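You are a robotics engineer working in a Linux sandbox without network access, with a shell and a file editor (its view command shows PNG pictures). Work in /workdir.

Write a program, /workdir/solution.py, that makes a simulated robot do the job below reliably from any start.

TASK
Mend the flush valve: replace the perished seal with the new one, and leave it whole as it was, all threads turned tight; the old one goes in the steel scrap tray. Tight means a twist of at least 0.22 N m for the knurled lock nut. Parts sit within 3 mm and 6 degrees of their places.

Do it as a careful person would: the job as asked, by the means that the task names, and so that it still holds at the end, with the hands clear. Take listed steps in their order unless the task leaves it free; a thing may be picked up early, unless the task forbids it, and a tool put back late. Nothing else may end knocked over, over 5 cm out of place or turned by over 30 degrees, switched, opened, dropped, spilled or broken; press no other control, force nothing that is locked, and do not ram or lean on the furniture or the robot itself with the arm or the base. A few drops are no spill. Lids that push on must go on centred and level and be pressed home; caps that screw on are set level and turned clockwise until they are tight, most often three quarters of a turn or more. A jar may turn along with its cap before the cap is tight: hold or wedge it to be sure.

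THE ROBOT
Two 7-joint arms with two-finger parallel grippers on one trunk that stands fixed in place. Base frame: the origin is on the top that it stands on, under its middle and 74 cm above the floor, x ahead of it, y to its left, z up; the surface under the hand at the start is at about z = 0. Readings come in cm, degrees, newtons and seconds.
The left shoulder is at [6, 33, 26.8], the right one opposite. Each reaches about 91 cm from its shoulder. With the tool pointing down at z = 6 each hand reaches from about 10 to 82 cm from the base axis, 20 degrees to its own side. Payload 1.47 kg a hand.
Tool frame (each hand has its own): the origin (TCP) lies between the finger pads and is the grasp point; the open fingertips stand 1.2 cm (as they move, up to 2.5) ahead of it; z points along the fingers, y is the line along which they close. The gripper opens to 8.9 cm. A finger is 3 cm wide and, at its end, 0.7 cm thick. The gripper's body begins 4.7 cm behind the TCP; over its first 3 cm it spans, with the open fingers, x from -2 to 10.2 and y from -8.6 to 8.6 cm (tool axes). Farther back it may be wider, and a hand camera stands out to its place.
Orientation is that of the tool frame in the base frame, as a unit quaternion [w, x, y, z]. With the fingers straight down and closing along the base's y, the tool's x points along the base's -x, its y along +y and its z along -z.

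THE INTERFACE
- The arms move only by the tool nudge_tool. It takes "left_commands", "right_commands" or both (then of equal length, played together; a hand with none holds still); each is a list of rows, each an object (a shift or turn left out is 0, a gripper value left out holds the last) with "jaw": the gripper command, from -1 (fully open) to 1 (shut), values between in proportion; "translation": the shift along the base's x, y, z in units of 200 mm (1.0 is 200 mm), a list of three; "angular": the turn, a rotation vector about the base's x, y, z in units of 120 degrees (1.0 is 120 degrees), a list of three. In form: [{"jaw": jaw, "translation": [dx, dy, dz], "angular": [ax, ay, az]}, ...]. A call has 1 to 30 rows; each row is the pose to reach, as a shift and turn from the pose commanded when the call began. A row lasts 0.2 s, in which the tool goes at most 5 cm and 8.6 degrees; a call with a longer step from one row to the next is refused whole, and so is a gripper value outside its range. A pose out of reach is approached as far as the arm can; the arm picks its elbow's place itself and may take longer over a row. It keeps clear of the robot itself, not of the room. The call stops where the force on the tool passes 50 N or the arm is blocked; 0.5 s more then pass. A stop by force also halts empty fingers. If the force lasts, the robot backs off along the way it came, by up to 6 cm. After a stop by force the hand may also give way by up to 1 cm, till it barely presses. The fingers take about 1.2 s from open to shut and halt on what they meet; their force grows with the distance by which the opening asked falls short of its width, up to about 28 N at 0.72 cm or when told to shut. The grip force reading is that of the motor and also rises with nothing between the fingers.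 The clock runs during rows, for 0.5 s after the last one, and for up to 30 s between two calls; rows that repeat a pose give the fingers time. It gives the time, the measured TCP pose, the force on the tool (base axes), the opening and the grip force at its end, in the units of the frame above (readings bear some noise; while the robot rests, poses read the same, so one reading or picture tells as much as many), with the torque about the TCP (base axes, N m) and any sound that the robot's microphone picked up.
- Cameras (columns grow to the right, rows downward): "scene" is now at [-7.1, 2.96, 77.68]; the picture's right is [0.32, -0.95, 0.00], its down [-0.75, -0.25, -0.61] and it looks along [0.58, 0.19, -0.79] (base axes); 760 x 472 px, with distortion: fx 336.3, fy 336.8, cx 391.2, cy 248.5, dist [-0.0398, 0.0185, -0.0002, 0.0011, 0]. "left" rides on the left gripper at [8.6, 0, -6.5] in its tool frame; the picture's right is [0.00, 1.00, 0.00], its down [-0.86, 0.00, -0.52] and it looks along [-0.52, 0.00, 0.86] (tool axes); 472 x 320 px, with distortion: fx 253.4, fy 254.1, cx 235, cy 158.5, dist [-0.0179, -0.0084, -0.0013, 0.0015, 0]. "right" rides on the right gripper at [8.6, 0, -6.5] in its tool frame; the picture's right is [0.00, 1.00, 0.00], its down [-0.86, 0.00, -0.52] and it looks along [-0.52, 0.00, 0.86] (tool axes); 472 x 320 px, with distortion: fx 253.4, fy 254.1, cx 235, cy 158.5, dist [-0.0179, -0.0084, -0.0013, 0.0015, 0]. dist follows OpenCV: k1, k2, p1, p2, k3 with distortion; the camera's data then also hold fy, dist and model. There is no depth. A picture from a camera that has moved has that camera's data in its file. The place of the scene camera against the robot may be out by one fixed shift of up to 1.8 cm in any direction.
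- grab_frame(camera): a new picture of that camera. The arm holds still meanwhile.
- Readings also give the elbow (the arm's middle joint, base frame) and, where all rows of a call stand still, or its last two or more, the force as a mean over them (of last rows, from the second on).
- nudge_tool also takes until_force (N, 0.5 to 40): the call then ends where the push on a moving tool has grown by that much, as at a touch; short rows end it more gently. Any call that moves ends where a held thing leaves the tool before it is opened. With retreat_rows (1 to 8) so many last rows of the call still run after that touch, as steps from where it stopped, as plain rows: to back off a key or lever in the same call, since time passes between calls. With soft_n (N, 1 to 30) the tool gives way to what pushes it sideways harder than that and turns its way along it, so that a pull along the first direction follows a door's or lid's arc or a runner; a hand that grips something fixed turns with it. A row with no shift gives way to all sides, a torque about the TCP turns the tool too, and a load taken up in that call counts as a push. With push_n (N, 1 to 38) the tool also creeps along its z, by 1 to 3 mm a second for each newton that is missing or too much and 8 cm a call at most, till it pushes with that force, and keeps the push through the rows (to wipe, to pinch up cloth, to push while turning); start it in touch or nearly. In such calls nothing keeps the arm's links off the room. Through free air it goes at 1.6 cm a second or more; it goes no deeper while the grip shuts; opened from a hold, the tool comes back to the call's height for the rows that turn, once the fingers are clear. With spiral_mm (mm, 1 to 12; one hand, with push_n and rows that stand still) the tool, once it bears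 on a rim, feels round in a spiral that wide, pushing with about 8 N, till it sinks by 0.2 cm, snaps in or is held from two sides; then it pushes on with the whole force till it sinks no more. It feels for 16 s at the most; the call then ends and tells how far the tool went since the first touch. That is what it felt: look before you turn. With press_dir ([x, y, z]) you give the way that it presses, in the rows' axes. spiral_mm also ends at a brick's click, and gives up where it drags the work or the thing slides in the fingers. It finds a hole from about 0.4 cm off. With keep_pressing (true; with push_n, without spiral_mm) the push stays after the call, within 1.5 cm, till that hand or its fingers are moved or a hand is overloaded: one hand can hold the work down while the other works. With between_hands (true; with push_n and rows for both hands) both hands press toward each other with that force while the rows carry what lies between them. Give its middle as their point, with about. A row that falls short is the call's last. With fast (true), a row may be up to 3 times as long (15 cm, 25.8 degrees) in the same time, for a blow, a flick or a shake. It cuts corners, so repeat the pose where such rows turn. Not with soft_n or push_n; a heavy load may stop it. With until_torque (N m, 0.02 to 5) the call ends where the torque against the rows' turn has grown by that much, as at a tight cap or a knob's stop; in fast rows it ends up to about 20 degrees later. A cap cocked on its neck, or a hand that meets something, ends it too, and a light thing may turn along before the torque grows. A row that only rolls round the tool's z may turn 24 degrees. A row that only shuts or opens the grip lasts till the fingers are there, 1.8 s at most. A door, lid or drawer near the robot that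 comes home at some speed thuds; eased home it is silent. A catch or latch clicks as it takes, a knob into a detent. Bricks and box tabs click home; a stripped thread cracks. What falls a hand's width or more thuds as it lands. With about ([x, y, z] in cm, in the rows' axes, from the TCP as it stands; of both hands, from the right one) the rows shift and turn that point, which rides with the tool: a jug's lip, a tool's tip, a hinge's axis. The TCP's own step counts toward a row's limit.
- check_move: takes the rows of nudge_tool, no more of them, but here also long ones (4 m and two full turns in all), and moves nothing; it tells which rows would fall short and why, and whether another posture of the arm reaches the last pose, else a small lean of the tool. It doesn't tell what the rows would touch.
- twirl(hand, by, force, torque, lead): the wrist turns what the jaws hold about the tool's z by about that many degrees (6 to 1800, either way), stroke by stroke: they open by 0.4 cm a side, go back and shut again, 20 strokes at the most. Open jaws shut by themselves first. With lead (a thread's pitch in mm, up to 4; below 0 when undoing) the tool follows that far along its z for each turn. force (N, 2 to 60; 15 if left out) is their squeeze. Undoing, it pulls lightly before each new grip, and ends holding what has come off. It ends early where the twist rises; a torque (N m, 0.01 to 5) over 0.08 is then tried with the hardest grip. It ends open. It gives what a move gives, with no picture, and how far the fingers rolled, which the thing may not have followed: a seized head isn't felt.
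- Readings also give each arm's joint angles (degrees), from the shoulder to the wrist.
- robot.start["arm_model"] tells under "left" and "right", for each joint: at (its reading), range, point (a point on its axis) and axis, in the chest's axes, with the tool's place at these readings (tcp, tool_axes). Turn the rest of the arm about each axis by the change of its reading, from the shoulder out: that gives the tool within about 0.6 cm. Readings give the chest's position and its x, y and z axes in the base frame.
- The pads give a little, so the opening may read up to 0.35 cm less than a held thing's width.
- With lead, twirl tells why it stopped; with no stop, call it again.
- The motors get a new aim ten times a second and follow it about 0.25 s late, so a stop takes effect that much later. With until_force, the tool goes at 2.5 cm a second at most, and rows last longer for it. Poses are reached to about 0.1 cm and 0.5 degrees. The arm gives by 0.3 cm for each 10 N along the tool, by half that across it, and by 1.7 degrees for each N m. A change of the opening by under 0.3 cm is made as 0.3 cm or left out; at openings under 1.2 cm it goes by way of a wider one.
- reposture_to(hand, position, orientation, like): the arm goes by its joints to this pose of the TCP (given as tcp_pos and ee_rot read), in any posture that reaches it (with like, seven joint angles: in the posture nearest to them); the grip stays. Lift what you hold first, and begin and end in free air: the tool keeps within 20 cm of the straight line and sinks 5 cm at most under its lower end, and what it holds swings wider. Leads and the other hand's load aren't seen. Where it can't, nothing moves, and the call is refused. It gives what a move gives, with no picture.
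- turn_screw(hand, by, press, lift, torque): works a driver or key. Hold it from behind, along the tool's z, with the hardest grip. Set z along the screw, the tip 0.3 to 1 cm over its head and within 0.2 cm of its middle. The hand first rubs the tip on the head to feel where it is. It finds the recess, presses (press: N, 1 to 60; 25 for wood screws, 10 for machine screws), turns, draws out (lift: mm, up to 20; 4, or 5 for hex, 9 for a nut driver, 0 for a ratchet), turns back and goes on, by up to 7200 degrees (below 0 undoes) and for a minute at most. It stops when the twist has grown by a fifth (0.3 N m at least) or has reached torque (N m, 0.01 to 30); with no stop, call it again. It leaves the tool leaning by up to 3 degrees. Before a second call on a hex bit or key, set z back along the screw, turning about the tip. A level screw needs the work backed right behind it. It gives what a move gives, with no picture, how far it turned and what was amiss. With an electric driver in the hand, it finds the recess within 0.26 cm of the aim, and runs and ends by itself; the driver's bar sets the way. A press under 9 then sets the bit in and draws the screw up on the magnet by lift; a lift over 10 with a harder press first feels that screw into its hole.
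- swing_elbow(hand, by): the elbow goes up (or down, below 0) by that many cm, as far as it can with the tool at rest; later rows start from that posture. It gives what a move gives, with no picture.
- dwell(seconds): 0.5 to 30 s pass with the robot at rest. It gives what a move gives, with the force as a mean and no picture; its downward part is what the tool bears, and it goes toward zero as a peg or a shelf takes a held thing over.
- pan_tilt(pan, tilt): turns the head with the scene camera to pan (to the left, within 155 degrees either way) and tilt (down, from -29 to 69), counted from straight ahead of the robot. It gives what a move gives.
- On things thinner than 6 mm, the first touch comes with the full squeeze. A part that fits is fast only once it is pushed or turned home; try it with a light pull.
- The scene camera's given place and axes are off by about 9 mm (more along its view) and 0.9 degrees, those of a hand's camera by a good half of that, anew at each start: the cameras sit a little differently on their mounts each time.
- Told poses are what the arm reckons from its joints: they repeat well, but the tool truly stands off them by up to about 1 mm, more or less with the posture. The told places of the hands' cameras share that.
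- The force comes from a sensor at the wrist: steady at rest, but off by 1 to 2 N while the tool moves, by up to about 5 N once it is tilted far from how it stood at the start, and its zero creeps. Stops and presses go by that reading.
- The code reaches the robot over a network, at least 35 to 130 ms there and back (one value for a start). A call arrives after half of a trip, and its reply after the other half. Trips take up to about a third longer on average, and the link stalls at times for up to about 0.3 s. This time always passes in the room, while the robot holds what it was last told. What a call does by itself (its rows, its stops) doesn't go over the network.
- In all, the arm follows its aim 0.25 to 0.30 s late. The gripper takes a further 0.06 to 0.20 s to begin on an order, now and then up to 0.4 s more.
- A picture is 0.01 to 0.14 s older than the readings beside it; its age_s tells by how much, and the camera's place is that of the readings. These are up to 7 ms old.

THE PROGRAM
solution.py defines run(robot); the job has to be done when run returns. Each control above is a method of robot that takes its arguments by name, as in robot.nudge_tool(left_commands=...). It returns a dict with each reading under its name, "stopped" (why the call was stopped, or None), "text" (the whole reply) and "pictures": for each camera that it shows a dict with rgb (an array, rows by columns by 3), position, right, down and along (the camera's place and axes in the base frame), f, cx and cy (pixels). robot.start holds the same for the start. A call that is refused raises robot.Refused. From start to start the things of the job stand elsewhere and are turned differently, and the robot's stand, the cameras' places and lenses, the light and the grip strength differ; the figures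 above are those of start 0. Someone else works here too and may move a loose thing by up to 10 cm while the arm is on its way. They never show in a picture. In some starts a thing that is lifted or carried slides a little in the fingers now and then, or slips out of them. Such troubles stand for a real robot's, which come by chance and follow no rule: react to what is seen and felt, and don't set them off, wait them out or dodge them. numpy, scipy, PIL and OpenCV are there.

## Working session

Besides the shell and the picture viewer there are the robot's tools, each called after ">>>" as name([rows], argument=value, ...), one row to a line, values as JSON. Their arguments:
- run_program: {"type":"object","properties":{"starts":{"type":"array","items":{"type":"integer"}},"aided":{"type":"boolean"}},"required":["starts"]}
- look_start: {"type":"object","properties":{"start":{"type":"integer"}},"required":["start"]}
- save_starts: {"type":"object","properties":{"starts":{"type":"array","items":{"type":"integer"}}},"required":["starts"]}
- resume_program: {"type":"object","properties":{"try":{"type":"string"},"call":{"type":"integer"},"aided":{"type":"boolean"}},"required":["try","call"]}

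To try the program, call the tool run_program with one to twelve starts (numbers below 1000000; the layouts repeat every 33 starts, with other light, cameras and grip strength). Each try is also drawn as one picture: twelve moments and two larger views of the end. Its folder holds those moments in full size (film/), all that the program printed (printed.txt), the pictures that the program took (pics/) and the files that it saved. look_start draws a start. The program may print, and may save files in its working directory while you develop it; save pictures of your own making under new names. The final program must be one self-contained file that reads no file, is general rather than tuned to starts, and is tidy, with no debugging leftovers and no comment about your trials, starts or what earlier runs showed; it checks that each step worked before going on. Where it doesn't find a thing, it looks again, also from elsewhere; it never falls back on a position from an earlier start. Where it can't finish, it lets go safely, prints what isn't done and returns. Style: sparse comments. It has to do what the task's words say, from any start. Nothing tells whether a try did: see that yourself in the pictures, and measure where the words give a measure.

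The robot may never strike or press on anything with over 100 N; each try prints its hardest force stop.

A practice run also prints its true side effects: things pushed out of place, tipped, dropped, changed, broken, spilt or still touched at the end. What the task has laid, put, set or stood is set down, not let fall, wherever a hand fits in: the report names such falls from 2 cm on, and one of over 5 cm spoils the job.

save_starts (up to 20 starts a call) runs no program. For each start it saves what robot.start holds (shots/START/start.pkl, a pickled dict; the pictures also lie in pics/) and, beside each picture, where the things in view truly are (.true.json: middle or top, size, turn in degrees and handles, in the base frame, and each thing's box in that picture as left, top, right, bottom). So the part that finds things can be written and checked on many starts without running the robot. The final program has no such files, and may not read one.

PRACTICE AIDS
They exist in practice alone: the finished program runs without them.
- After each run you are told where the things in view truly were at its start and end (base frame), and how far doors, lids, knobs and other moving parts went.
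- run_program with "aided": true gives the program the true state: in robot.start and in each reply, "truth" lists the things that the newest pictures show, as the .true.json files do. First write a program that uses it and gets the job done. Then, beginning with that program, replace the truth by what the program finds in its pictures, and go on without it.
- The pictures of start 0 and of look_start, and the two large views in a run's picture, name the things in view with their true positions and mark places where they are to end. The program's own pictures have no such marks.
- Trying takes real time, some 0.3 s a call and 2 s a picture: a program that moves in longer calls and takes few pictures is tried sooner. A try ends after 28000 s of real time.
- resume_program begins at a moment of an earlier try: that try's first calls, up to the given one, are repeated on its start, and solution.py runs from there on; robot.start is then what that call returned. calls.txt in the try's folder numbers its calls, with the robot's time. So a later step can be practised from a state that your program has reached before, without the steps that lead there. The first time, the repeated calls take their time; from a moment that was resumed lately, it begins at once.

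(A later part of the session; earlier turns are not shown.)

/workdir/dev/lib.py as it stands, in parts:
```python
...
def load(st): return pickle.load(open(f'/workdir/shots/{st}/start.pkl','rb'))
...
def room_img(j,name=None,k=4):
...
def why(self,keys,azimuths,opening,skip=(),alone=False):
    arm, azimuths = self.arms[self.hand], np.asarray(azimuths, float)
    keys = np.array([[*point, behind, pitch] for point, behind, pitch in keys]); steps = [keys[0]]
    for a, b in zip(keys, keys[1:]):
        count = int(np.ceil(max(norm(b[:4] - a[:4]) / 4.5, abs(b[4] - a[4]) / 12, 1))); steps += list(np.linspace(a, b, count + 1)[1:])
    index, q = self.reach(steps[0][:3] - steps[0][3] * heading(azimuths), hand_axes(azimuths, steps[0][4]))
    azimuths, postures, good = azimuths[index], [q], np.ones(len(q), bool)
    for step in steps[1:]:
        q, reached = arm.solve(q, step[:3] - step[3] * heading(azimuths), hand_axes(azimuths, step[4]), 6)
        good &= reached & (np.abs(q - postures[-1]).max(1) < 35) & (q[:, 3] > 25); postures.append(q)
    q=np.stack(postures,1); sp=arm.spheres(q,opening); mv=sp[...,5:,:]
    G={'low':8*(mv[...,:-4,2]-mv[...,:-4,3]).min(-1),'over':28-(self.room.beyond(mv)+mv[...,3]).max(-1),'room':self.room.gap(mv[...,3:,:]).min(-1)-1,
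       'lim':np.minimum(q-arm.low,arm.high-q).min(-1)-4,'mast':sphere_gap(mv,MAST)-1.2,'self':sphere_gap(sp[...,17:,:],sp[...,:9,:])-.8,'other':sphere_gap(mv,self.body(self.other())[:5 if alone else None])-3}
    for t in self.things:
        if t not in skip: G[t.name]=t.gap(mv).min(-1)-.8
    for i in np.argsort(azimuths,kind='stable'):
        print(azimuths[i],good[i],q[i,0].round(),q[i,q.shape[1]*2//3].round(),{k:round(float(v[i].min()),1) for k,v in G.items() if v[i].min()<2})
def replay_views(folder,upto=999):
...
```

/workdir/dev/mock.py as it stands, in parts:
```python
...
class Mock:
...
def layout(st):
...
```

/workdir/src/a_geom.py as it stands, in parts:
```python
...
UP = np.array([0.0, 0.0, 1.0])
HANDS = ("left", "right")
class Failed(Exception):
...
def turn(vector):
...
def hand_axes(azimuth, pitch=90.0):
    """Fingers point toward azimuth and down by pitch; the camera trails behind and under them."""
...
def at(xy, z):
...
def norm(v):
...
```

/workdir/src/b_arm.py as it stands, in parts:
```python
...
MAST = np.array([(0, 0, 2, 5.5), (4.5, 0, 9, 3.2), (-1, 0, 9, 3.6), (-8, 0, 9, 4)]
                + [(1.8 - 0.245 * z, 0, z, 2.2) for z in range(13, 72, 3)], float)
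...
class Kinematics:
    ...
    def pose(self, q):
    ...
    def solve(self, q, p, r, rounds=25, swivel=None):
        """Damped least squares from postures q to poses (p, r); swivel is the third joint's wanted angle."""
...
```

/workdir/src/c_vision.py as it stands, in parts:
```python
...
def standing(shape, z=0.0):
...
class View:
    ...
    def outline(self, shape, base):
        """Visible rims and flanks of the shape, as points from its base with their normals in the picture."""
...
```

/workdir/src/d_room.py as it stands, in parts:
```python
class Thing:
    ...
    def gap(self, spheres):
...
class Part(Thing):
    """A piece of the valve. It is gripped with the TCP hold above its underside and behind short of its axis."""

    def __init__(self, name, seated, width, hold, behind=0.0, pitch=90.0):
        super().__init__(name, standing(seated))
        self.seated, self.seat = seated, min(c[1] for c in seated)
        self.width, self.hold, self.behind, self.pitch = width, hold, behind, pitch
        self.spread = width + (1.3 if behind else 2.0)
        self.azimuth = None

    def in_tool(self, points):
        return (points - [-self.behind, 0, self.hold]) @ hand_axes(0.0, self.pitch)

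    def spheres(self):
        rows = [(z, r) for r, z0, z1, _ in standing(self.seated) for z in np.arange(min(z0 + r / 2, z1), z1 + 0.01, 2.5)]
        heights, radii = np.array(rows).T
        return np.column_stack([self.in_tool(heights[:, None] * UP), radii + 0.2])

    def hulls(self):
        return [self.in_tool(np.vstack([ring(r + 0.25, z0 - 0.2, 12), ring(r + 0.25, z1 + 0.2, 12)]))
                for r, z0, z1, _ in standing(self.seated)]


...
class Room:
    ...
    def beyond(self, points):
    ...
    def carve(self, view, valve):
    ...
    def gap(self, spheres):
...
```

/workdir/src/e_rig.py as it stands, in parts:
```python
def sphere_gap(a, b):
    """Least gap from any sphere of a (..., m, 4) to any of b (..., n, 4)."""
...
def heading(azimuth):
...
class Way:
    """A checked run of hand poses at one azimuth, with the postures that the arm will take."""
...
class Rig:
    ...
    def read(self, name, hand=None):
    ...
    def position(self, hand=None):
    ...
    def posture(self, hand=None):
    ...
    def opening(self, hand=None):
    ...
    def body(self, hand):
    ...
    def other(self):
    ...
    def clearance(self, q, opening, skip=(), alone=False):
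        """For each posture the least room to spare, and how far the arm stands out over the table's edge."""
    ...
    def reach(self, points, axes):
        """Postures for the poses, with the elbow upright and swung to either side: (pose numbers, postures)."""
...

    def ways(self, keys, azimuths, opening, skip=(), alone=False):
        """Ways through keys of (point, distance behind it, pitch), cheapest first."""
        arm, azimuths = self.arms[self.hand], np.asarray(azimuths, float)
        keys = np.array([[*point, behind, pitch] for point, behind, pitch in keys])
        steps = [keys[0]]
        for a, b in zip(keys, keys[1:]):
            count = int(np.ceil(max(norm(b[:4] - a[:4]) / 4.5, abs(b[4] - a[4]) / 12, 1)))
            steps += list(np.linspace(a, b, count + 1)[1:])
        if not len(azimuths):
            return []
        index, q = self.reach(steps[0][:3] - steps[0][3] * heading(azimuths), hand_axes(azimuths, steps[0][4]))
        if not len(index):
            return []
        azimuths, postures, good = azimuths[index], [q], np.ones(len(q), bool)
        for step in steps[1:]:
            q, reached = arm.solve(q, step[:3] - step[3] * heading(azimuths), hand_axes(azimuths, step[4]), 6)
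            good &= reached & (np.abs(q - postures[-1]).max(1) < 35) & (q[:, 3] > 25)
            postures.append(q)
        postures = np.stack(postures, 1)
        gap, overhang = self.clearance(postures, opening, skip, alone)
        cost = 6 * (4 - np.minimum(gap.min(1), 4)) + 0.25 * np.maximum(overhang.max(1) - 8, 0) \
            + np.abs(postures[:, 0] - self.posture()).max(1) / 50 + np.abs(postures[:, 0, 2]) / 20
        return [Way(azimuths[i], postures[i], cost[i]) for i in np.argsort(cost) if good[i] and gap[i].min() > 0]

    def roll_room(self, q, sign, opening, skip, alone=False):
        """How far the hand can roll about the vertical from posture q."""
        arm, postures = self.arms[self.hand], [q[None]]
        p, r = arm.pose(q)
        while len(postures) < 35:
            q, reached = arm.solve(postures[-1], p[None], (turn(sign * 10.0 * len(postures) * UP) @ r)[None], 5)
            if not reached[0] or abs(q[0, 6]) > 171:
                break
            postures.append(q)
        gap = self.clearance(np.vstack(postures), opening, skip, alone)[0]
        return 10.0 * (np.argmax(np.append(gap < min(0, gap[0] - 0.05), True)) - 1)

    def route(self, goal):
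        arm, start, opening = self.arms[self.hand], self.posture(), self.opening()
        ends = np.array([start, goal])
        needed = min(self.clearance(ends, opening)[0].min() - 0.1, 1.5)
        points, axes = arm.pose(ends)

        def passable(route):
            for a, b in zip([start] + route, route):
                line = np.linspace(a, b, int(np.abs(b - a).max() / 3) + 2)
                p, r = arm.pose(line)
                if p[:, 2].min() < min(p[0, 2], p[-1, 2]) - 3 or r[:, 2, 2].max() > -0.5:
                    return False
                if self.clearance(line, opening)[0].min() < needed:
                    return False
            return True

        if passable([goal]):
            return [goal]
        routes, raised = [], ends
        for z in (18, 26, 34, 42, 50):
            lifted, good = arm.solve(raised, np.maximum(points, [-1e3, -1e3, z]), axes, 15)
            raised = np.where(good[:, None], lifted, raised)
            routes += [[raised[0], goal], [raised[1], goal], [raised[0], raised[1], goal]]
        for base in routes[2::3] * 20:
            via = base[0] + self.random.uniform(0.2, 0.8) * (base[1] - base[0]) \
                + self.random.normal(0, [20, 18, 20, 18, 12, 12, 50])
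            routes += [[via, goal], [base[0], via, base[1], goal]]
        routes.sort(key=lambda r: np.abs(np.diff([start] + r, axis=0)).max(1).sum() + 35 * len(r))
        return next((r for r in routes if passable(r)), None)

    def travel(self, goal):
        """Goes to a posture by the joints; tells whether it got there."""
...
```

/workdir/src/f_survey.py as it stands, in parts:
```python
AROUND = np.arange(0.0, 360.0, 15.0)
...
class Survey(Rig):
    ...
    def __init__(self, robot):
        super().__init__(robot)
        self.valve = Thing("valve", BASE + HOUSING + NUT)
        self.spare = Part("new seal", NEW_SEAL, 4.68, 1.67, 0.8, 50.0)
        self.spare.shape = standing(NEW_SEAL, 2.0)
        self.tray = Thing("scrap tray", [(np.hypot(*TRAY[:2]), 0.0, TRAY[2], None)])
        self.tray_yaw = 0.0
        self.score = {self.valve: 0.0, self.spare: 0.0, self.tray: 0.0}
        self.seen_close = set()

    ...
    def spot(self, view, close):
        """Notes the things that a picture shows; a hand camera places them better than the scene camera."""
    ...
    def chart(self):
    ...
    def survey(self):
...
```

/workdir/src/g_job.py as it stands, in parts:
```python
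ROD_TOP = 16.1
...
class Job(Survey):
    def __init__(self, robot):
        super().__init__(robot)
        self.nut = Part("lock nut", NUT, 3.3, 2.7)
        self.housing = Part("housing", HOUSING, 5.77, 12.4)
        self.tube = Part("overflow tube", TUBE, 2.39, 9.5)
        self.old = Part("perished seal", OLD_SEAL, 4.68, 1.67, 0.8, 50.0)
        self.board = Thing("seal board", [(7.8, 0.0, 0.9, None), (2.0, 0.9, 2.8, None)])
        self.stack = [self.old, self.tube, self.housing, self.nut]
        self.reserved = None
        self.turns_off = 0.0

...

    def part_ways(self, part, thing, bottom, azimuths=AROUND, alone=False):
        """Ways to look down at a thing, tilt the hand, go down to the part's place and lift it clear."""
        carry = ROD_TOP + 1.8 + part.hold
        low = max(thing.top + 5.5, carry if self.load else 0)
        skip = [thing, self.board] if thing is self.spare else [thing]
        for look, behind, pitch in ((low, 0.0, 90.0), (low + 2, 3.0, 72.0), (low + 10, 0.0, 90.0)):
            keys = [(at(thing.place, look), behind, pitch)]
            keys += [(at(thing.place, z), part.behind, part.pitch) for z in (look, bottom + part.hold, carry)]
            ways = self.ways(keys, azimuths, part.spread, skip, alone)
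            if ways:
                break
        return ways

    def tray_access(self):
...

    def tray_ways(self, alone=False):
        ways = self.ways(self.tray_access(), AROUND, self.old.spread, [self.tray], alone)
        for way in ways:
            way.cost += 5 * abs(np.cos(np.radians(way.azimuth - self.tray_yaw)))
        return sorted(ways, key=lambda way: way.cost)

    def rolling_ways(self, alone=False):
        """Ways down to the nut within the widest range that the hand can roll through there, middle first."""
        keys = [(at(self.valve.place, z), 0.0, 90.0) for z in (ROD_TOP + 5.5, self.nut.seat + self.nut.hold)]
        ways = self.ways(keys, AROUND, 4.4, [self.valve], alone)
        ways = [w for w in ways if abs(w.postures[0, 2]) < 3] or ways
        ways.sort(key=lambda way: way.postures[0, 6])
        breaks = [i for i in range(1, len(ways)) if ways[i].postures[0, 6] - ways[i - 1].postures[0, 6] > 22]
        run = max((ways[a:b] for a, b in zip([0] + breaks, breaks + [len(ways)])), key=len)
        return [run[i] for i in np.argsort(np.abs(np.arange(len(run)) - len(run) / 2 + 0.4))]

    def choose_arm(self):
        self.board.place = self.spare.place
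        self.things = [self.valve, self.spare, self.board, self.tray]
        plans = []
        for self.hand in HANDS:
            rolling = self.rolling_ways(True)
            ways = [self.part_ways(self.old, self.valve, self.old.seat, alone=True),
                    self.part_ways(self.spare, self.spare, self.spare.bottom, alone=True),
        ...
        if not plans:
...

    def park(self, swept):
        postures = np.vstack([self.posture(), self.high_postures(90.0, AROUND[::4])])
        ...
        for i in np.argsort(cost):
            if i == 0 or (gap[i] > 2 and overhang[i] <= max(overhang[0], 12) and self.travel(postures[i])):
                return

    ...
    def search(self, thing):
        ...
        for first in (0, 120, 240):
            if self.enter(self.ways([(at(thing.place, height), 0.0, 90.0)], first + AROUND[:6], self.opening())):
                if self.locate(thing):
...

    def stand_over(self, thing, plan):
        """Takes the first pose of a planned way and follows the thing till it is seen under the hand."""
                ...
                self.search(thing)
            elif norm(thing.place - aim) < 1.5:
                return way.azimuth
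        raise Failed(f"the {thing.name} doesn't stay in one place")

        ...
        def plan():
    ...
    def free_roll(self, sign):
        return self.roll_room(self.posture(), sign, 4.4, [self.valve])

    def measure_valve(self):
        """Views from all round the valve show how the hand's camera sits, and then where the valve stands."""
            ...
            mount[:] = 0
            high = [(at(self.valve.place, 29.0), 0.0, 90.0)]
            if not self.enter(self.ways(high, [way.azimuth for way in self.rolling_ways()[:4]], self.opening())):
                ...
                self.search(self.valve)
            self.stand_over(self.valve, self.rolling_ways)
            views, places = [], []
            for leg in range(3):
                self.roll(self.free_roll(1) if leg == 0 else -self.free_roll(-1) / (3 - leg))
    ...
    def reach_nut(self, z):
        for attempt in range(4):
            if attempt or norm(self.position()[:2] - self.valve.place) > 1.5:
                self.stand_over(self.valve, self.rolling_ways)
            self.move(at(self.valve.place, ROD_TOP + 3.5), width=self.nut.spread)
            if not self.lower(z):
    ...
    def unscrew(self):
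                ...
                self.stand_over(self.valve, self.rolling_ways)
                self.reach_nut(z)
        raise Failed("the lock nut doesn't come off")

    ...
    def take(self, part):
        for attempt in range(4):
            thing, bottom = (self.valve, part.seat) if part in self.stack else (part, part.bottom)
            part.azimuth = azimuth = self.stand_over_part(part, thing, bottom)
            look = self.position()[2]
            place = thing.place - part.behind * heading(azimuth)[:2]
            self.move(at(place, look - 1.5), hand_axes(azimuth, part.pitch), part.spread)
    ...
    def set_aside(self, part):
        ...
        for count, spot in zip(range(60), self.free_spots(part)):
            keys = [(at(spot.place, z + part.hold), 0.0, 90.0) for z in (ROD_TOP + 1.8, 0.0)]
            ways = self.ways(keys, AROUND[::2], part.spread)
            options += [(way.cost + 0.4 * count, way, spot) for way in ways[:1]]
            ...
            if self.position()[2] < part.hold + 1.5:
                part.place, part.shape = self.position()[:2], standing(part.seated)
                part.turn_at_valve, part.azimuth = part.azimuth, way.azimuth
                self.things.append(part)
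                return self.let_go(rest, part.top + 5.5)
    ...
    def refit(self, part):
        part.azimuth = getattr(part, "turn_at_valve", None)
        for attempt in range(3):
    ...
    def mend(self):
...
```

```bash
cd /workdir; python3 - <<'E'
s=open('src/d_room.py').read()
a=s.index('    """A piece of the valve.'); b=s.index("    def in_tool")
s=s[:a]+'''    """A piece of the valve, gripped with the TCP hold above its underside and the hand at one of the pitches."""

    def __init__(self, name, seated, width, hold, pitches):
        super().__init__(name, standing(seated))
        self.seated, self.seat = seated, min(c[1] for c in seated)
        self.width, self.hold, self.pitches, self.pitch = width, hold, pitches, pitches[0]
        self.spread = width + (1.3 if self.top < 1 else 2.0)
        self.azimuth = self.azimuth_at_valve = None

    @property
    def behind(self):
        return 1.25 * np.cos(np.radians(self.pitch))

'''+s[b:]
open('src/d_room.py','w').write(s)
s=open('src/f_survey.py').read()
s=s.replace("4.68, 1.67, 0.8, 50.0)","4.68, 1.67, (50.0,))")
open('src/f_survey.py','w').write(s)
s=open('src/g_job.py').read()
s=s.replace("4.68, 1.67, 0.8, 50.0)","4.68, 1.67, (50.0,))").replace("3.3, 2.7)","3.3, 2.7, (90.0,))").replace("5.77, 12.4)","5.77, 12.4, (90.0, 76.0, 64.0))").replace("2.39, 9.5)","2.39, 9.5, (90.0, 76.0, 64.0))")
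a=s.index("    def choose_arm"); b=s.index("    def park")
s=s[:a]+'''    def choose_pitch(self, part, alone=False):
        """Settles on the pitch that suits the part at the valve; gives the ways there."""
        options = []
        for part.pitch in part.pitches:
            ways = self.part_ways(part, self.valve, part.seat, alone=alone)
            options.append((ways[0].cost + 0.6 * (90 - part.pitch) if ways else np.inf, part.pitch, ways))
        _, part.pitch, ways = min(options, key=lambda option: option[0])
        return ways

    def outlook(self, alone):
        """This hand's best ways to the old seal, the new one, the tray and the housing, then those to the nut."""
        rolling = self.rolling_ways(alone)
        ways = [self.choose_pitch(self.old, alone), self.part_ways(self.spare, self.spare, self.spare.bottom, alone=alone),
                self.tray_ways(alone), self.choose_pitch(self.housing, alone)]
        return [w[0] for w in ways] + rolling if all(ways) and len(rolling) >= 4 else None

    def choose_arm(self):
        self.board.place = self.spare.place
        self.things = [self.valve, self.spare, self.board, self.tray]
        plans = []
        for self.hand in HANDS:
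            ways = self.outlook(True)
            if ways:
                plans.append((sum(way.cost for way in ways[:4]) + 400 / len(ways[4:]), self.hand, ways))
        for _, worker, ways in sorted(plans, key=lambda plan: plan[0]):
            arm = self.arms[worker]
            self.reserved = arm.spheres(np.vstack([way.postures for way in ways[:4]]), 6.0).reshape(-1, 4)
            between = [np.linspace(ways[0].postures[0], way.postures[0], 6) for way in ways[1:3]]
            swept = arm.spheres(np.vstack([way.postures[::3] for way in ways] + between), 6.0)[:, 5:].reshape(-1, 4)
            self.hand = HANDS[1 - HANDS.index(worker)]
            self.park(swept)
            self.hand = worker
            if self.outlook(False):
                return
        raise Failed("neither arm has a clear way to the valve, the new seal and the tray")

'''+s[b:]
s=s.replace('''            keys = [(at(spot.place, z + part.hold), 0.0, 90.0) for z in (ROD_TOP + 1.8, 0.0)]
''','''            keys = [(at(spot.place, z + part.hold), part.behind, part.pitch) for z in (ROD_TOP + 1.8, 0.0)]
''')
s=s.replace('''                part.place, part.shape = self.position()[:2], standing(part.seated)
                part.turn_at_valve, part.azimuth = part.azimuth, way.azimuth
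''','''                part.place = (self.position() + part.behind * heading(way.azimuth))[:2]
                part.azimuth_at_valve, part.azimuth = part.azimuth, way.azimuth
''')
s=s.replace('part.azimuth = getattr(part, "turn_at_valve", None)','part.azimuth = part.azimuth_at_valve')
s=s.replace('''            thing, bottom = (self.valve, part.seat) if part in self.stack else (part, part.bottom)
''','''            thing, bottom = (self.valve, part.seat) if part in self.stack else (part, part.bottom)
            if len(part.pitches) > 1:
                self.choose_pitch(part)
''')
s=s.replace("(gap[i] > 2 and overhang[i] <= max(overhang[0], 12) and self.travel(postures[i]))","(gap[i] > 2 and overhang[i] <= max(overhang[0], 16) and self.travel(postures[i]))")
open('src/g_job.py','w').write(s)
E
time python3 dev/m2.py 3 4 7 8 10 13 17 18 19 27
```

```text
3 FAIL l Not finished: the valve can't be found | calls 447 sim 556.2 real 20 {'box0': (-1.1, 18)}
4 FAIL r Not finished: the valve can't be found | calls 167 sim 259.8 real 19 {}
7 FAIL r Not finished: the valve can't be found | calls 198 sim 308.2 real 16 {'mast': (1.3, 118)}
8 OK l calls 232 sim 362.9 real 12 {'box0': (0.6, 195), 'edge': (-0.7, 1)}
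10 FAIL r Not finished: neither arm has a clear way to the valve, the new seal and the tray | calls 16 sim 16.8 real 4 {}
13 OK r calls 268 sim 422.1 real 20 {'mast': (2.2, 74), 'box0': (0.6, 15)}
17 FAIL r Not finished: no clear way to the new seal | calls 112 sim 181.3 real 14 {'mast': (1.3, 19)}
18 FAIL r Not finished: the valve can't be found | calls 182 sim 282.6 real 17 {'box0': (2.0, 130), 'edge': (0.8, 12)}
19 FAIL r Not finished: the valve can't be found | calls 162 sim 257.0 real 15 {'box0': (2.3, 2), 'edge': (0.7, 46)}
27 FAIL l Not finished: no clear way to the new seal | calls 116 sim 188.4 real 17 {}
real	1m27.587s
user	2m33.955s
sys	0m3.418s
```

```bash
cd /workdir; for s in 4 17; do grep -v TRUE /tmp/m/$s/log.txt | tail -16 | cut -c1-150; echo; done; grep -n wind_back.roll /tmp/m/3/log.txt | head -3;  grep -n unscrew.roll /tmp/m/3/log.txt | head -4; sed -n 1,30p /tmp/m/10/log.txt | cut -c1-150 | tail -12
```

```text
156 t=245.7 take.lower.move R p[21.14 -28.21 12.40] az-120 F[0.0 0.0 0.0] Mz0.000 w7.77
157 t=246.9 take.grip R p[21.14 -28.21 12.40] az-120 F[0.0 0.0 0.0] Mz0.000 w5.77
158 t=249.1 take.lift.move R p[21.14 -28.21 30.30] az-120 F[0.0 0.0 0.0] Mz0.000 w5.77
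159 t=250.3 refit.stand_over_part.stand_over.enter.travel R p[17.63 -24.07 38.48] az-86 F[0.0 0.0 0.0] Mz0.000 w5.77 q[65 -57 9 136 -21 113 -27]
160 t=251.6 refit.stand_over_part.stand_over.enter.travel R p[8.00 -17.08 30.30] az-60 F[0.0 0.0 0.0] Mz0.000 w5.77 q[83 -66 -0 150 0 96 -37]
161 t=251.7 refit.stand_over_part.stand_over.locate.look right
    * locate ('valve', False, [8.0, -17.08])
162 t=253.7 refit.stand_over_part.stand_over.search.enter.travel R p[8.00 -17.08 32.00] az0 F[0.0 0.0 0.0] Mz0.000 w5.77 q[83 -65 -0 146 0 98 -97]
163 t=253.8 refit.stand_over_part.stand_over.search.locate.look right
    * locate ('valve', False, [8.0, -17.08])
164 t=257.9 refit.stand_over_part.stand_over.search.enter.travel R p[8.00 -17.08 32.00] az-165 F[0.0 0.0 0.0] Mz0.000 w5.77 q[83 -65 -0 146 0 98 68]
165 t=258.0 refit.stand_over_part.stand_over.search.locate.look right
    * locate ('valve', False, [8.0, -17.08])
166 t=259.7 refit.stand_over_part.stand_over.search.enter.travel R p[8.00 -17.08 32.00] az-120 F[0.0 0.0 0.0] Mz0.000 w5.77 q[83 -65 0 146 0 98 23]
167 t=259.8 refit.stand_over_part.stand_over.search.locate.look right
    * locate ('valve', False, [8.0, -17.08])

98 t=154.5 set_aside.let_go R p[19.50 7.50 9.48] az30 F[0.0 0.0 0.0] Mz0.000 w3.69
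99 t=155.5 set_aside.let_go.move R p[19.50 7.50 14.50] az30 F[0.0 0.0 0.0] Mz0.000 w3.69
100 t=160.9 take.stand_over_part.stand_over.enter.travel R p[3.58 -11.02 21.60] az165 F[0.0 0.0 0.0] Mz0.000 w3.69 q[74 -56 18 159 15 76 96]
101 t=161.0 take.stand_over_part.stand_over.locate.look right
    * locate ('valve', True, [3.64, -11.0])
102 t=162.6 take.move R p[4.42 -11.21 20.10] az165 F[0.0 0.0 0.0] Mz0.000 w5.98
103 t=163.4 take.move R p[4.41 -11.21 19.60] az165 F[0.0 0.0 0.0] Mz0.000 w5.98
104 t=169.9 take.lower.move R p[4.41 -11.21 4.87] az165 F[0.0 0.0 0.0] Mz0.000 w5.98
105 t=171.1 take.grip R p[4.41 -11.21 4.87] az165 F[0.0 0.0 0.0] Mz0.000 w4.68
106 t=172.9 take.lift.move R p[4.41 -11.21 19.57] az165 F[0.0 0.0 0.0] Mz0.000 w4.68
107 t=174.6 discard.enter.travel R p[7.31 11.50 17.00] az150 F[0.0 0.0 0.0] Mz0.000 w4.68 q[78 -5 0 137 41 46 79]
108 t=174.7 discard.look right
109 t=175.9 discard.move R p[2.55 14.30 7.00] az150 F[0.0 0.0 0.0] Mz0.000 w4.68
110 t=178.3 discard.lower.move R p[2.55 14.30 2.87] az150 F[0.0 0.0 0.0] Mz0.000 w4.68
111 t=180.1 discard.let_go R p[2.55 14.30 2.87] az150 F[0.0 0.0 0.0] Mz0.000 w5.98
112 t=181.3 discard.let_go.move R p[2.55 14.30 14.00] az150 F[0.0 0.0 0.0] Mz0.000 w5.98

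60:40 t=46.5 unscrew.wind_back.roll L p[10.70 15.70 17.11] az-115 F[0.0 0.0 0.0] Mz0.000 w4.40
64:44 t=52.4 unscrew.wind_back.roll L p[10.70 15.70 17.13] az-115 F[0.0 0.0 0.0] Mz0.000 w4.40
67:47 t=56.3 unscrew.wind_back.roll L p[10.70 15.70 17.14] az-115 F[0.0 0.0 0.0] Mz0.000 w4.40
58:38 t=43.9 unscrew.roll L p[10.65 15.72 17.12] az-85 F[0.0 0.0 0.2] Mz0.000 w3.30
59:39 t=45.1 unscrew.roll L p[10.64 15.72 17.12] az-85 F[0.0 0.0 0.1] Mz0.000 w3.30
62:42 t=49.9 unscrew.roll L p[10.68 15.71 17.12] az-85 F[0.0 0.0 0.2] Mz0.000 w3.30
63:43 t=51.1 unscrew.roll L p[10.67 15.71 17.12] az-85 F[0.0 0.0 0.1] Mz0.000 w3.30
9 t=10.0 cpu=1.4 survey.travel R p[13.39 4.27 38.00] az0 F[0.0 0.0 0.0] Mz0.000 w8.89 q[71 -16 -0 108 11 91 -109]
10 t=10.1 survey.look right
    * spot [('valve', 1.0, [46.25, 6.25]), ('new s', 1.02, [25.75, 29.25]), ('scrap', 0.81, [77.75, 30.75])]
11 t=12.3 survey.travel R p[57.34 -24.87 38.00] az-60 F[0.0 0.0 0.0] Mz0.000 w8.89 q[4 15 -0 73 11 97 -115]
12 t=12.4 survey.look right
    * spot [('valve', 1.0, [46.25, 6.25]), ('new s', 1.02, [25.75, 29.25]), ('scrap', 0.81, [77.75, 30.75])]
13 t=14.6 survey.travel L p[57.36 24.86 38.00] az-60 F[0.0 0.0 0.0] Mz0.000 w8.89 q[13 18 -0 67 -9 102 132]
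14 t=14.7 survey.look left
    * spot [('valve', 1.0, [46.25, 6.25]), ('new s', 1.02, [25.75, 29.25]), ('scrap', 0.81, [77.75, 30.75])]
15 t=16.7 survey.travel R p[57.34 -24.87 38.00] az-120 F[0.0 0.0 0.0] Mz0.000 w8.89 q[5 3 -0 91 10 79 -57]
16 t=16.8 survey.look right
    * spot [('valve', 1.0, [46.25, 6.25]), ('new s', 1.02, [25.75, 29.25]), ('scrap', 0.81, [77.75, 30.75])]
```

```bash
cd /workdir; cat >> dev/lib.py <<'E'
def real_job(folder,upto=19):
    V=list(replay_views(folder,upto)); j=V[0][4]; j.room.outline([v[2] for v in V if v[1]=='scene'])
    for n,c,v,T,_ in V: j.spot(v,c!='scene')
    for n,c,v,T,_ in V:
        if c!='scene': j.room.carve(v,j.valve)
    j.chart(); j.board.place=j.spare.place; j.things=[j.valve,j.spare,j.board,j.tray]
    return j
E
cat > /tmp/d.py <<'E'
exec(open('/workdir/dev/mock.py').read())
j=real_job('runs/022_start3'); j.hand='left'
print(len(j.rolling_ways(True)))
m=Mock(3,*layout(3)); j2=Job(m); j2.survey(); j2.choose_arm()
print(j2.hand,len(j2.rolling_ways()))
cv2.imwrite('/tmp/room.png',np.hstack([room_img(j,k=4)[180:500,100:500],room_img(j2,k=4)[180:500,100:500]]))
import io,contextlib
o=io.StringIO()
with contextlib.redirect_stdout(o): why(j2,[(at(j2.valve.place,z),0,90) for z in (21.6,17.1)],AROUND[::2],4.4,[j2.valve])
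print('\n'.join(o.getvalue().split('\n')[::3]))
E
python3 /tmp/d.py
```

```text
23
left 23
0.0 True [  75.  -66.   -0.  164.    0.   81. -105.] [  75.  -66.    0.  172.    0.   74. -105.] {}
30.0 True [ 75. -66.   0. 164.   0.  81. -75.] [ 75. -66.   0. 172.   0.  74. -75.] {}
60.0 True [ 75. -66.   0. 164.   0.  81. -45.] [ 75. -66.   0. 172.   0.  74. -45.] {}
90.0 True [ 75. -66.  -0. 164.   0.  81. -15.] [ 75. -66.   0. 172.   0.  74. -15.] {}
120.0 True [ 75. -66.  -0. 164.   0.  81.  15.] [ 75. -66.   0. 172.   0.  74.  15.] {}
150.0 True [ 75. -66.  -0. 164.   0.  81.  45.] [ 75. -66.   0. 172.   0.  74.  45.] {}
180.0 True [ 75. -66.   0. 164.   0.  81.  75.] [ 75. -66.   0. 172.   0.  74.  75.] {}
210.0 True [ 75. -66.   0. 164.   0.  81. 105.] [ 75. -66.   0. 172.   0.  74. 105.] {}
240.0 True [ 75. -66.  -0. 164.   0.  81. 135.] [ 75. -66.   0. 172.   0.  74. 135.] {}
270.0 True [ 75. -66.   0. 164.   0.  81. 165.] [ 75. -66.   0. 172.   0.  74. 165.] {'self': 1.2}
300.0 True [  75.  -66.    0.  164.    0.   81. -165.] [  75.  -66.    0.  172.    0.   74. -165.] {'self': 1.6}
330.0 True [  75.  -66.   -0.  164.    0.   81. -135.] [  75.  -66.    0.  172.    0.   74. -135.] {}
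```

View /tmp/room.png

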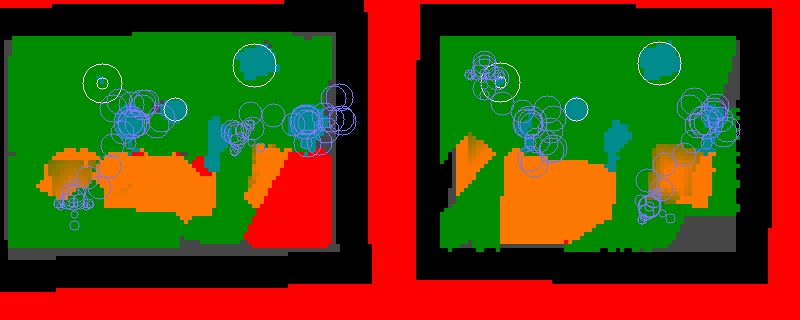

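```bash
cd /workdir; cat > /tmp/d.py <<'E'
exec(open('/workdir/dev/mock.py').read())
for st in (3,13):
    m=Mock(st,*layout(st)); j=Job(m); j.survey(); j.choose_arm(); j.measure_valve(); j.reach_nut(17.1)
    arm=j.arms[j.hand]
    for sign in (1,-1):
        q=j.posture()[None]; p,r=arm.pose(q[0]); print('room',j.free_roll(sign))
        for k in range(0,34):
            q,ok=arm.solve(q,p[None],(turn(sign*10.*k*UP)@r)[None],5)
            if abs(q[0,6])>175: break
            sp=arm.spheres(q[0],4.4)
            if k%3==0: print(sign*10*k,q[0].round(),j.clearance(q,4.4,[j.valve])[0], j.room.gap(sp[8:]).min().round(1),j.room.gap(sp[8:]).argmin()+8)
E
python3 /tmp/d.py
```

```text
room 30.0
0 [ 136.  -94.  -44.  167.  -46.  104. -169.] [2.29] 8.2 12
30 [ 129.  -88.  -42.  168.  -42.   97. -144.] [0.01] 10.6 12
60 [ 122.  -83.  -38.  169.  -38.   92. -120.] [1.13] 11.0 22
90 [115. -78. -34. 169. -33.  87. -96.] [5.31] 8.9 22
120 [107. -74. -29. 170. -28.  83. -73.] [5.17] 8.1 22
150 [100. -71. -23. 171. -22.  79. -49.] [5.22] 6.2 9
180 [ 92. -68. -16. 171. -15.  77. -25.] [3.74] 4.7 9
210 [ 85. -67.  -9. 172.  -9.  75.  -2.] [2.77] 3.8 9
240 [ 77. -66.  -2. 172.  -2.  75.  22.] [2.37] 3.4 8
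270 [ 69. -67.   5. 172.   5.  75.  45.] [1.02] 2.0 8
300 [ 62. -68.  12. 171.  11.  76.  69.] [-0.11] 0.9 8
330 [ 54. -69.  19. 171.  18.  78.  92.] [-0.93] 0.1 8
room 0.0
0 [ 136.  -94.  -44.  167.  -46.  104. -169.] [2.29] 8.2 12
room 160.0
0 [-48. -69.  23. 170.  21.  78. 166.] [0.74] 1.8 24
30 [-41. -67.  16. 171.  15.  76. 142.] [0.6] 1.6 24
60 [-33. -65.   9. 171.   9.  74. 118.] [2.01] 3.0 24
90 [-26. -65.   2. 171.   2.  73.  95.] [0.84] 1.8 28
120 [-18. -65.  -5. 171.  -5.  74.  71.] [0.61] 1.6 28
150 [-11. -66. -12. 171. -11.  75.  47.] [1.5] 2.5 22
180 [ -3. -67. -19. 171. -18.  76.  24.] [-2.03] -1.0 22
210 [  4. -70. -25. 170. -24.  79.  -0.] [-2.54] -1.5 22
240 [ 12. -73. -31. 169. -30.  83. -24.] [-1.36] -0.4 22
270 [ 19. -78. -36. 169. -35.  87. -48.] [0.84] 1.8 29
300 [ 26. -83. -40. 168. -40.  92. -72.] [0.6] 1.6 29
330 [ 33. -88. -43. 167. -44.  98. -96.] [2.08] 3.1 29
room 0.0
0 [-48. -69.  23. 170.  21.  78. 166.] [0.74] 1.8 24
```

```bash
cd /workdir; python3 - <<'E'
s=open('src/e_rig.py').read()
a=s.index("    def ways(self"); b=s.index("    def route")
s=s[:a]+'''    def ways(self, keys, azimuths, opening, skip=(), alone=False):
        """Ways through keys of (point, distance behind it, distance aside, pitch), cheapest first."""
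        arm, azimuths = self.arms[self.hand], np.asarray(azimuths, float)
        keys = np.array([[*point, *rest] for point, *rest in keys])
        steps = [keys[0]]
        for a, b in zip(keys, keys[1:]):
            count = int(np.ceil(max(norm(b[:5] - a[:5]) / 4.5, abs(b[5] - a[5]) / 12, 1)))
            steps += list(np.linspace(a, b, count + 1)[1:])

        def poses(step):
            return step[:3] - step[3] * heading(azimuths) + step[4] * heading(azimuths + 90), hand_axes(azimuths, step[5])

        index, q = self.reach(*poses(steps[0])) if len(azimuths) else ([], None)
        if not len(index):
            return []
        azimuths, postures, good = azimuths[index], [q], np.ones(len(q), bool)
        for step in steps[1:]:
            q, reached = arm.solve(q, *poses(step), 6)
            good &= reached & (np.abs(q - postures[-1]).max(1) < 35) & (q[:, 3] > 25)
            postures.append(q)
        postures = np.stack(postures, 1)
        gap, overhang = self.clearance(postures, opening, skip, alone)
        cost = 6 * (4 - np.minimum(gap.min(1), 4)) + 0.25 * np.maximum(overhang.max(1) - 8, 0) \\
            + np.abs(postures[:, 0] - self.posture()).max(1) / 50 + np.abs(postures[:, 0, 2]) / 20
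        return [Way(azimuths[i], postures[i], cost[i]) for i in np.argsort(cost) if good[i] and gap[i].min() > 0]

    def roll_room(self, q, sign, opening, skip, alone=False):
        """How far the hand can roll about the vertical from each of the postures q."""
        arm, postures, good = self.arms[self.hand], [q], [np.ones(len(q), bool)]
        p, r = arm.pose(q)
        while good[-1].any():
            q, reached = arm.solve(q, p, turn(sign * 10.0 * len(postures) * UP) @ r, 3)
            postures.append(q)
            good.append(good[-1] & reached & (np.abs(q[:, 6]) < 171))
        postures, good = np.array(postures), np.array(good)
        gap = np.full(good.shape, -np.inf)
        gap[good] = self.clearance(postures[good], opening, skip, alone)[0]
        return 10.0 * (np.argmax(gap < np.minimum(0, gap[0] - 0.05), 0) - 1)

'''+s[b:]
open('src/e_rig.py','w').write(s)

s=open('src/g_job.py').read()
a=s.index("    def part_ways"); b=s.index("    def tray_ways")
s=s[:a]+'''    def looks(self, thing):
        """Groups of (height, behind, aside, pitch) to look down at a thing from; a load mustn't hide it."""
        if self.load and self.load.top > 2:
            return [[(ROD_TOP + 2.2 + self.load.hold, 0.0, aside, 90.0) for aside in (-10.0, 10.0)]]
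        z = thing.top + 5.5
        return [[(z, 0.0, 0.0, 90.0)], [(z + 2, 3.0, 0.0, 72.0)], [(z + 10, 0.0, 0.0, 90.0)]]

    def part_ways(self, part, thing, bottom, azimuths=AROUND, alone=False):
        """Ways to look down at a thing, tilt the hand, go down to the part's place and lift it clear."""
        skip, ways = [thing, self.board] if thing is self.spare else [thing], []
        for group in self.looks(thing):
            for look, *stance in group:
                keys = [(at(thing.place, look), *stance)]
                keys += [(at(thing.place, z), part.behind, 0.0, part.pitch)
                         for z in (look, bottom + part.hold, ROD_TOP + 1.8 + part.hold)]
                ways += self.ways(keys, azimuths, part.spread, skip, alone)
            if ways:
                break
        return sorted(ways, key=lambda way: way.cost)

'''+s[b:]
s=s.replace('''        ways = self.ways(self.tray_access(), AROUND, self.old.spread, [self.tray], alone)
''','''        keys = [(at(self.tray.place, 17.0), 7.0, 0.0, 60.0)]
        keys += [(at(self.tray.place, z), self.old.behind, 0.0, self.old.pitch) for z in (9.0, 1.4 + self.old.hold)]
        ways = self.ways(keys, AROUND, self.old.spread, [self.tray], alone)
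''')
a=s.index("    def rolling_ways"); b=s.index("    def choose_pitch")
s=s[:a]+'''    def rolling_ways(self, alone=False):
        """Ways down to the nut, those first that leave the hand most room to roll there."""
        keys = [(at(self.valve.place, z), 0.0, 0.0, 90.0) for z in (ROD_TOP + 5.5, self.nut.seat + self.nut.hold)]
        ways = self.ways(keys, AROUND[::2], 4.4, [self.valve], alone)
        if not ways:
            return []
        postures = np.array([way.postures[-1] for way in ways])
        rooms = sum(self.roll_room(postures, sign, 4.4, [self.valve], alone) for sign in (-1, 1))
        for way, room in zip(ways, rooms):
            way.cost = 0.3 * way.cost + 8000 / (room + 1)
        return sorted((way for way, room in zip(ways, rooms) if room >= 40), key=lambda way: way.cost)

'''+s[b:]
a=s.index("    def outlook"); b=s.index("    def choose_arm")
s=s[:a]+'''    def outlook(self, alone):
        """This hand's best ways to the old seal, the new one, the tray, the housing and the nut."""
        ways = [self.choose_pitch(self.old, alone), self.part_ways(self.spare, self.spare, self.spare.bottom, alone=alone),
                self.tray_ways(alone), self.choose_pitch(self.housing, alone)]
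        rolling = all(ways) and self.rolling_ways(alone)
        return [w[0] for w in ways] + rolling[:8] if rolling else None

'''+s[b:]
s=s.replace("sum(way.cost for way in ways[:4]) + 400 / len(ways[4:])","sum(way.cost for way in ways[:5])")
s=s.replace("[(at(thing.place, height), 0.0, 90.0)]","[(at(thing.place, height), 0.0, 10.0 * bool(self.load), 90.0)]")
s=s.replace("high = [(at(self.valve.place, 29.0), 0.0, 90.0)]","high = [(at(self.valve.place, 29.0), 0.0, 0.0, 90.0)]")
s=s.replace("[(at(spot.place, z + part.hold), part.behind, part.pitch) for","[(at(spot.place, z + part.hold), part.behind, 0.0, part.pitch) for")
s=s.replace("return self.roll_room(self.posture(), sign, 4.4, [self.valve])","return self.roll_room(self.posture()[None], sign, 4.4, [self.valve])[0]")
s=s.replace('''            if attempt or norm(self.position()[:2] - self.valve.place) > 1.5:
                self.stand_over(self.valve, self.rolling_ways)
''','''            self.stand_over(self.valve, self.rolling_ways)
''')
s=s.replace('''                self.stand_over(self.valve, self.rolling_ways)
                self.reach_nut(z)
''','''                self.reach_nut(z)
''')
s=s.replace('''            elif norm(thing.place - aim) < 1.5:
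                return way.azimuth
''','''            elif norm(thing.place - aim) < 1.5:
                return way.azimuth
''')
open('src/g_job.py','w').write(s)
s=open('dev/lib.py').read()
s=s.replace("keys = np.array([[*point, behind, pitch] for point, behind, pitch in keys])","keys = np.array([[*point, behind, pitch] for point, behind, _, pitch in keys])")
open('dev/lib.py','w').write(s)
E
time python3 dev/m2.py 3 4 7 8 10 13 17 18 19 27
```

```text
3 OK l calls 213 sim 363.1 real 21 {'box0': (-1.1, 181)}
4 OK r calls 229 sim 375.7 real 24 {}
7 OK r calls 583 sim 751.0 real 24 {'mast': (1.3, 119)}
8 OK l calls 237 sim 374.1 real 17 {'box0': (1.6, 13), 'edge': (-0.7, 1)}
10 FAIL r Not finished: neither arm has a clear way to the valve, the new seal and the tray | calls 16 sim 16.8 real 5 {}
13 FAIL r Not finished: no clear way to the valve | calls 148 sim 230.6 real 16 {'box0': (0.6, 16)}
17 FAIL r Not finished: no clear way to the new seal | calls 119 sim 190.3 real 17 {'mast': (1.3, 12)}
18 OK r calls 254 sim 407.9 real 24 {'box0': (1.3, 140), 'edge': (0.8, 12)}
19 OK r calls 213 sim 362.4 real 20 {'box0': (2.3, 2), 'edge': (0.7, 23)}
27 FAIL l Not finished: no clear way to the new seal | calls 114 sim 183.1 real 13 {}
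real	1m41.299s
user	3m0.652s
sys	0m3.771s
```

```bash
cd /workdir; cat >> dev/mock.py <<'E'
def until_fail(st):
    m=Mock(st,*layout(st)); j=Job(m)
    try: j.mend()
    except Failed as e: print(st,'FAILED',e)
    return m,j
def gaps(j,q,opening=None,skip=()):
    arm=j.arms[j.hand]; sp=arm.spheres(q,opening or j.opening()); mv=sp[...,5:,:]
    G={'low':8*(mv[...,:-4,2]-mv[...,:-4,3]).min(-1),'over':28-(j.room.beyond(mv)+mv[...,3]).max(-1),'room':j.room.gap(mv[...,3:,:]).min(-1)-1,
       'lim':np.minimum(q-arm.low,arm.high-q).min(-1)-4,'mast':sphere_gap(mv,MAST)-1.2,'self':sphere_gap(sp[...,17:,:],sp[...,:9,:])-.8,'other':sphere_gap(mv,j.body(j.other()))-3}
    for t in j.things:
        if t not in skip: G[t.name]=t.gap(mv).min(-1)-.8
    return {k:round(float(np.min(v)),1) for k,v in G.items() if np.min(v)<2}
E
cat > /tmp/d.py <<'E'
exec(open('/workdir/dev/mock.py').read())
ims=[]
for st in (10,13,17,27):
    m,j=until_fail(st); ims.append(room_img(j,k=3)[20:340,60:420])
    print(j.hand,j.posture().round(),j.position(),j.clearance(j.posture(),j.opening()),gaps(j,j.posture()))
    if st==10:
        j.hand='left'; print(len(j.choose_pitch(j.old,True)),len(j.tray_ways(True)),len(j.rolling_ways(True)),j.score.values(),j.seen_close)
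    if st==13:
        print(len(j.choose_pitch(j.old)),len(j.part_ways(j.spare,j.valve,3.2)),j.load and j.load.name)
    if st in(17,27):
        W=j.part_ways(j.spare,j.spare,2.); print(len(W),[w.postures[0].round() for w in W[:3]])
        if W:
            for q in np.linspace(j.posture(),W[0].postures[0],8): print(q.round(),j.arms[j.hand].pose(q)[0],gaps(j,q))
cv2.imwrite('/tmp/room.png',np.hstack(ims))
E
python3 /tmp/d.py
```

```text
10 FAILED neither arm has a clear way to the valve, the new seal and the tray
right [  5.   3.  -0.  91.  10.  79. -57.] [ 57.34 -24.87  38.  ] (np.float64(6.0625488604071975), np.float64(3.9374511395928025)) {}
43 0 33 dict_values([np.float64(0.9957894994073428), np.float64(1.0199999714052295), np.float64(0.810899966987501)]) {<__main__.Part object at 0x7f4bd75cba10>, <__main__.Thing object at 0x7f4bd75cb8c0>}
13 FAILED no clear way to the valve
right [-87. -20.   3. 144.  -5.  95.  -9.] [  5.12 -50.87  19.57] (np.float64(8.807007051399637), np.float64(-4.554134274096697)) {}
0 0 new seal
17 FAILED no clear way to the new seal
right [ 89.  -1.  -1. 142.  73.  30.  70.] [ 2.42 14.12 14.  ] (np.float64(2.7353072377300514), np.float64(-0.0018628550341830419)) {}
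37 [array([-68., -35.,   0., 169., -13.,  61., -31.]), array([-73., -31.,  -0., 166., -10.,  61., -22.]), array([-78., -28.,   0., 164.,  -6.,  61., -14.])]
[ 89.  -1.  -1. 142.  73.  30.  70.] [ 2.42 14.12 14.  ] {}
[ 66.  -6.  -1. 146.  61.  34.  56.] [17.94  9.12 14.04] {'room': 1.4, 'housing': -0.4}
[ 44. -11.  -1. 150.  48.  38.  41.] [29.68 -1.05 13.6 ] {'room': -4.6}
[ 21. -16.  -0. 154.  36.  43.  27.] [ 36.05 -14.37  12.82] {'room': -5.5}
[ -1. -20.  -0. 157.  24.  47.  13.] [ 36.39 -28.41  11.86] {'room': -3.9}
[-23. -25.  -0. 161.  12.  52.  -2.] [ 31.03 -40.68  10.93] {'room': -0.8}
[-46. -30.  -0. 165.  -0.  56. -16.] [ 21.31 -49.02  10.25] {'room': -2.1}
[-68. -35.   0. 169. -13.  61. -31.] [  9.35 -52.    10.  ] {}
27 FAILED no clear way to the new seal
left [-60. -14.   1. 149.  10.  84.  11.] [18.76 46.48 14.  ] (np.float64(4.86307315826416), np.float64(-0.08757151568843824)) {}
8 [array([ 79.,  21.,  -0., 115.,   0.,  44., 124.]), array([ 79.,  21.,   0., 115.,   0.,  44., 139.]), array([ 53.,  24.,  28., 115., -16.,  45., 135.])]
[-60. -14.   1. 149.  10.  84.  11.] [18.76 46.48 14.  ] {}
[-40.  -9.   0. 145.   9.  78.  27.] [25.86 45.04 13.08] {'room': -4.1}
[-20.  -4.   0. 140.   7.  72.  43.] [33.2  39.95 12.16] {'room': -6.0}
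[ -0.   1.   0. 135.   6.  67.  59.] [38.95 31.   11.27] {'room': -4.3}
[ 20.   6.   0. 130.   4.  61.  76.] [41.23 18.84 10.41] {'room': -6.0}
[ 39.  11.   0. 125.   3.  55.  92.] [38.5   5.01  9.57] {'room': -6.0}
[ 59.  16.   0. 120.   1.  49. 108.] [29.94 -8.29  8.77] {'room': -3.8}
[ 79.  21.  -0. 115.   0.  44. 124.] [ 15.75 -18.5    8.  ] {'other': 0.0}
```

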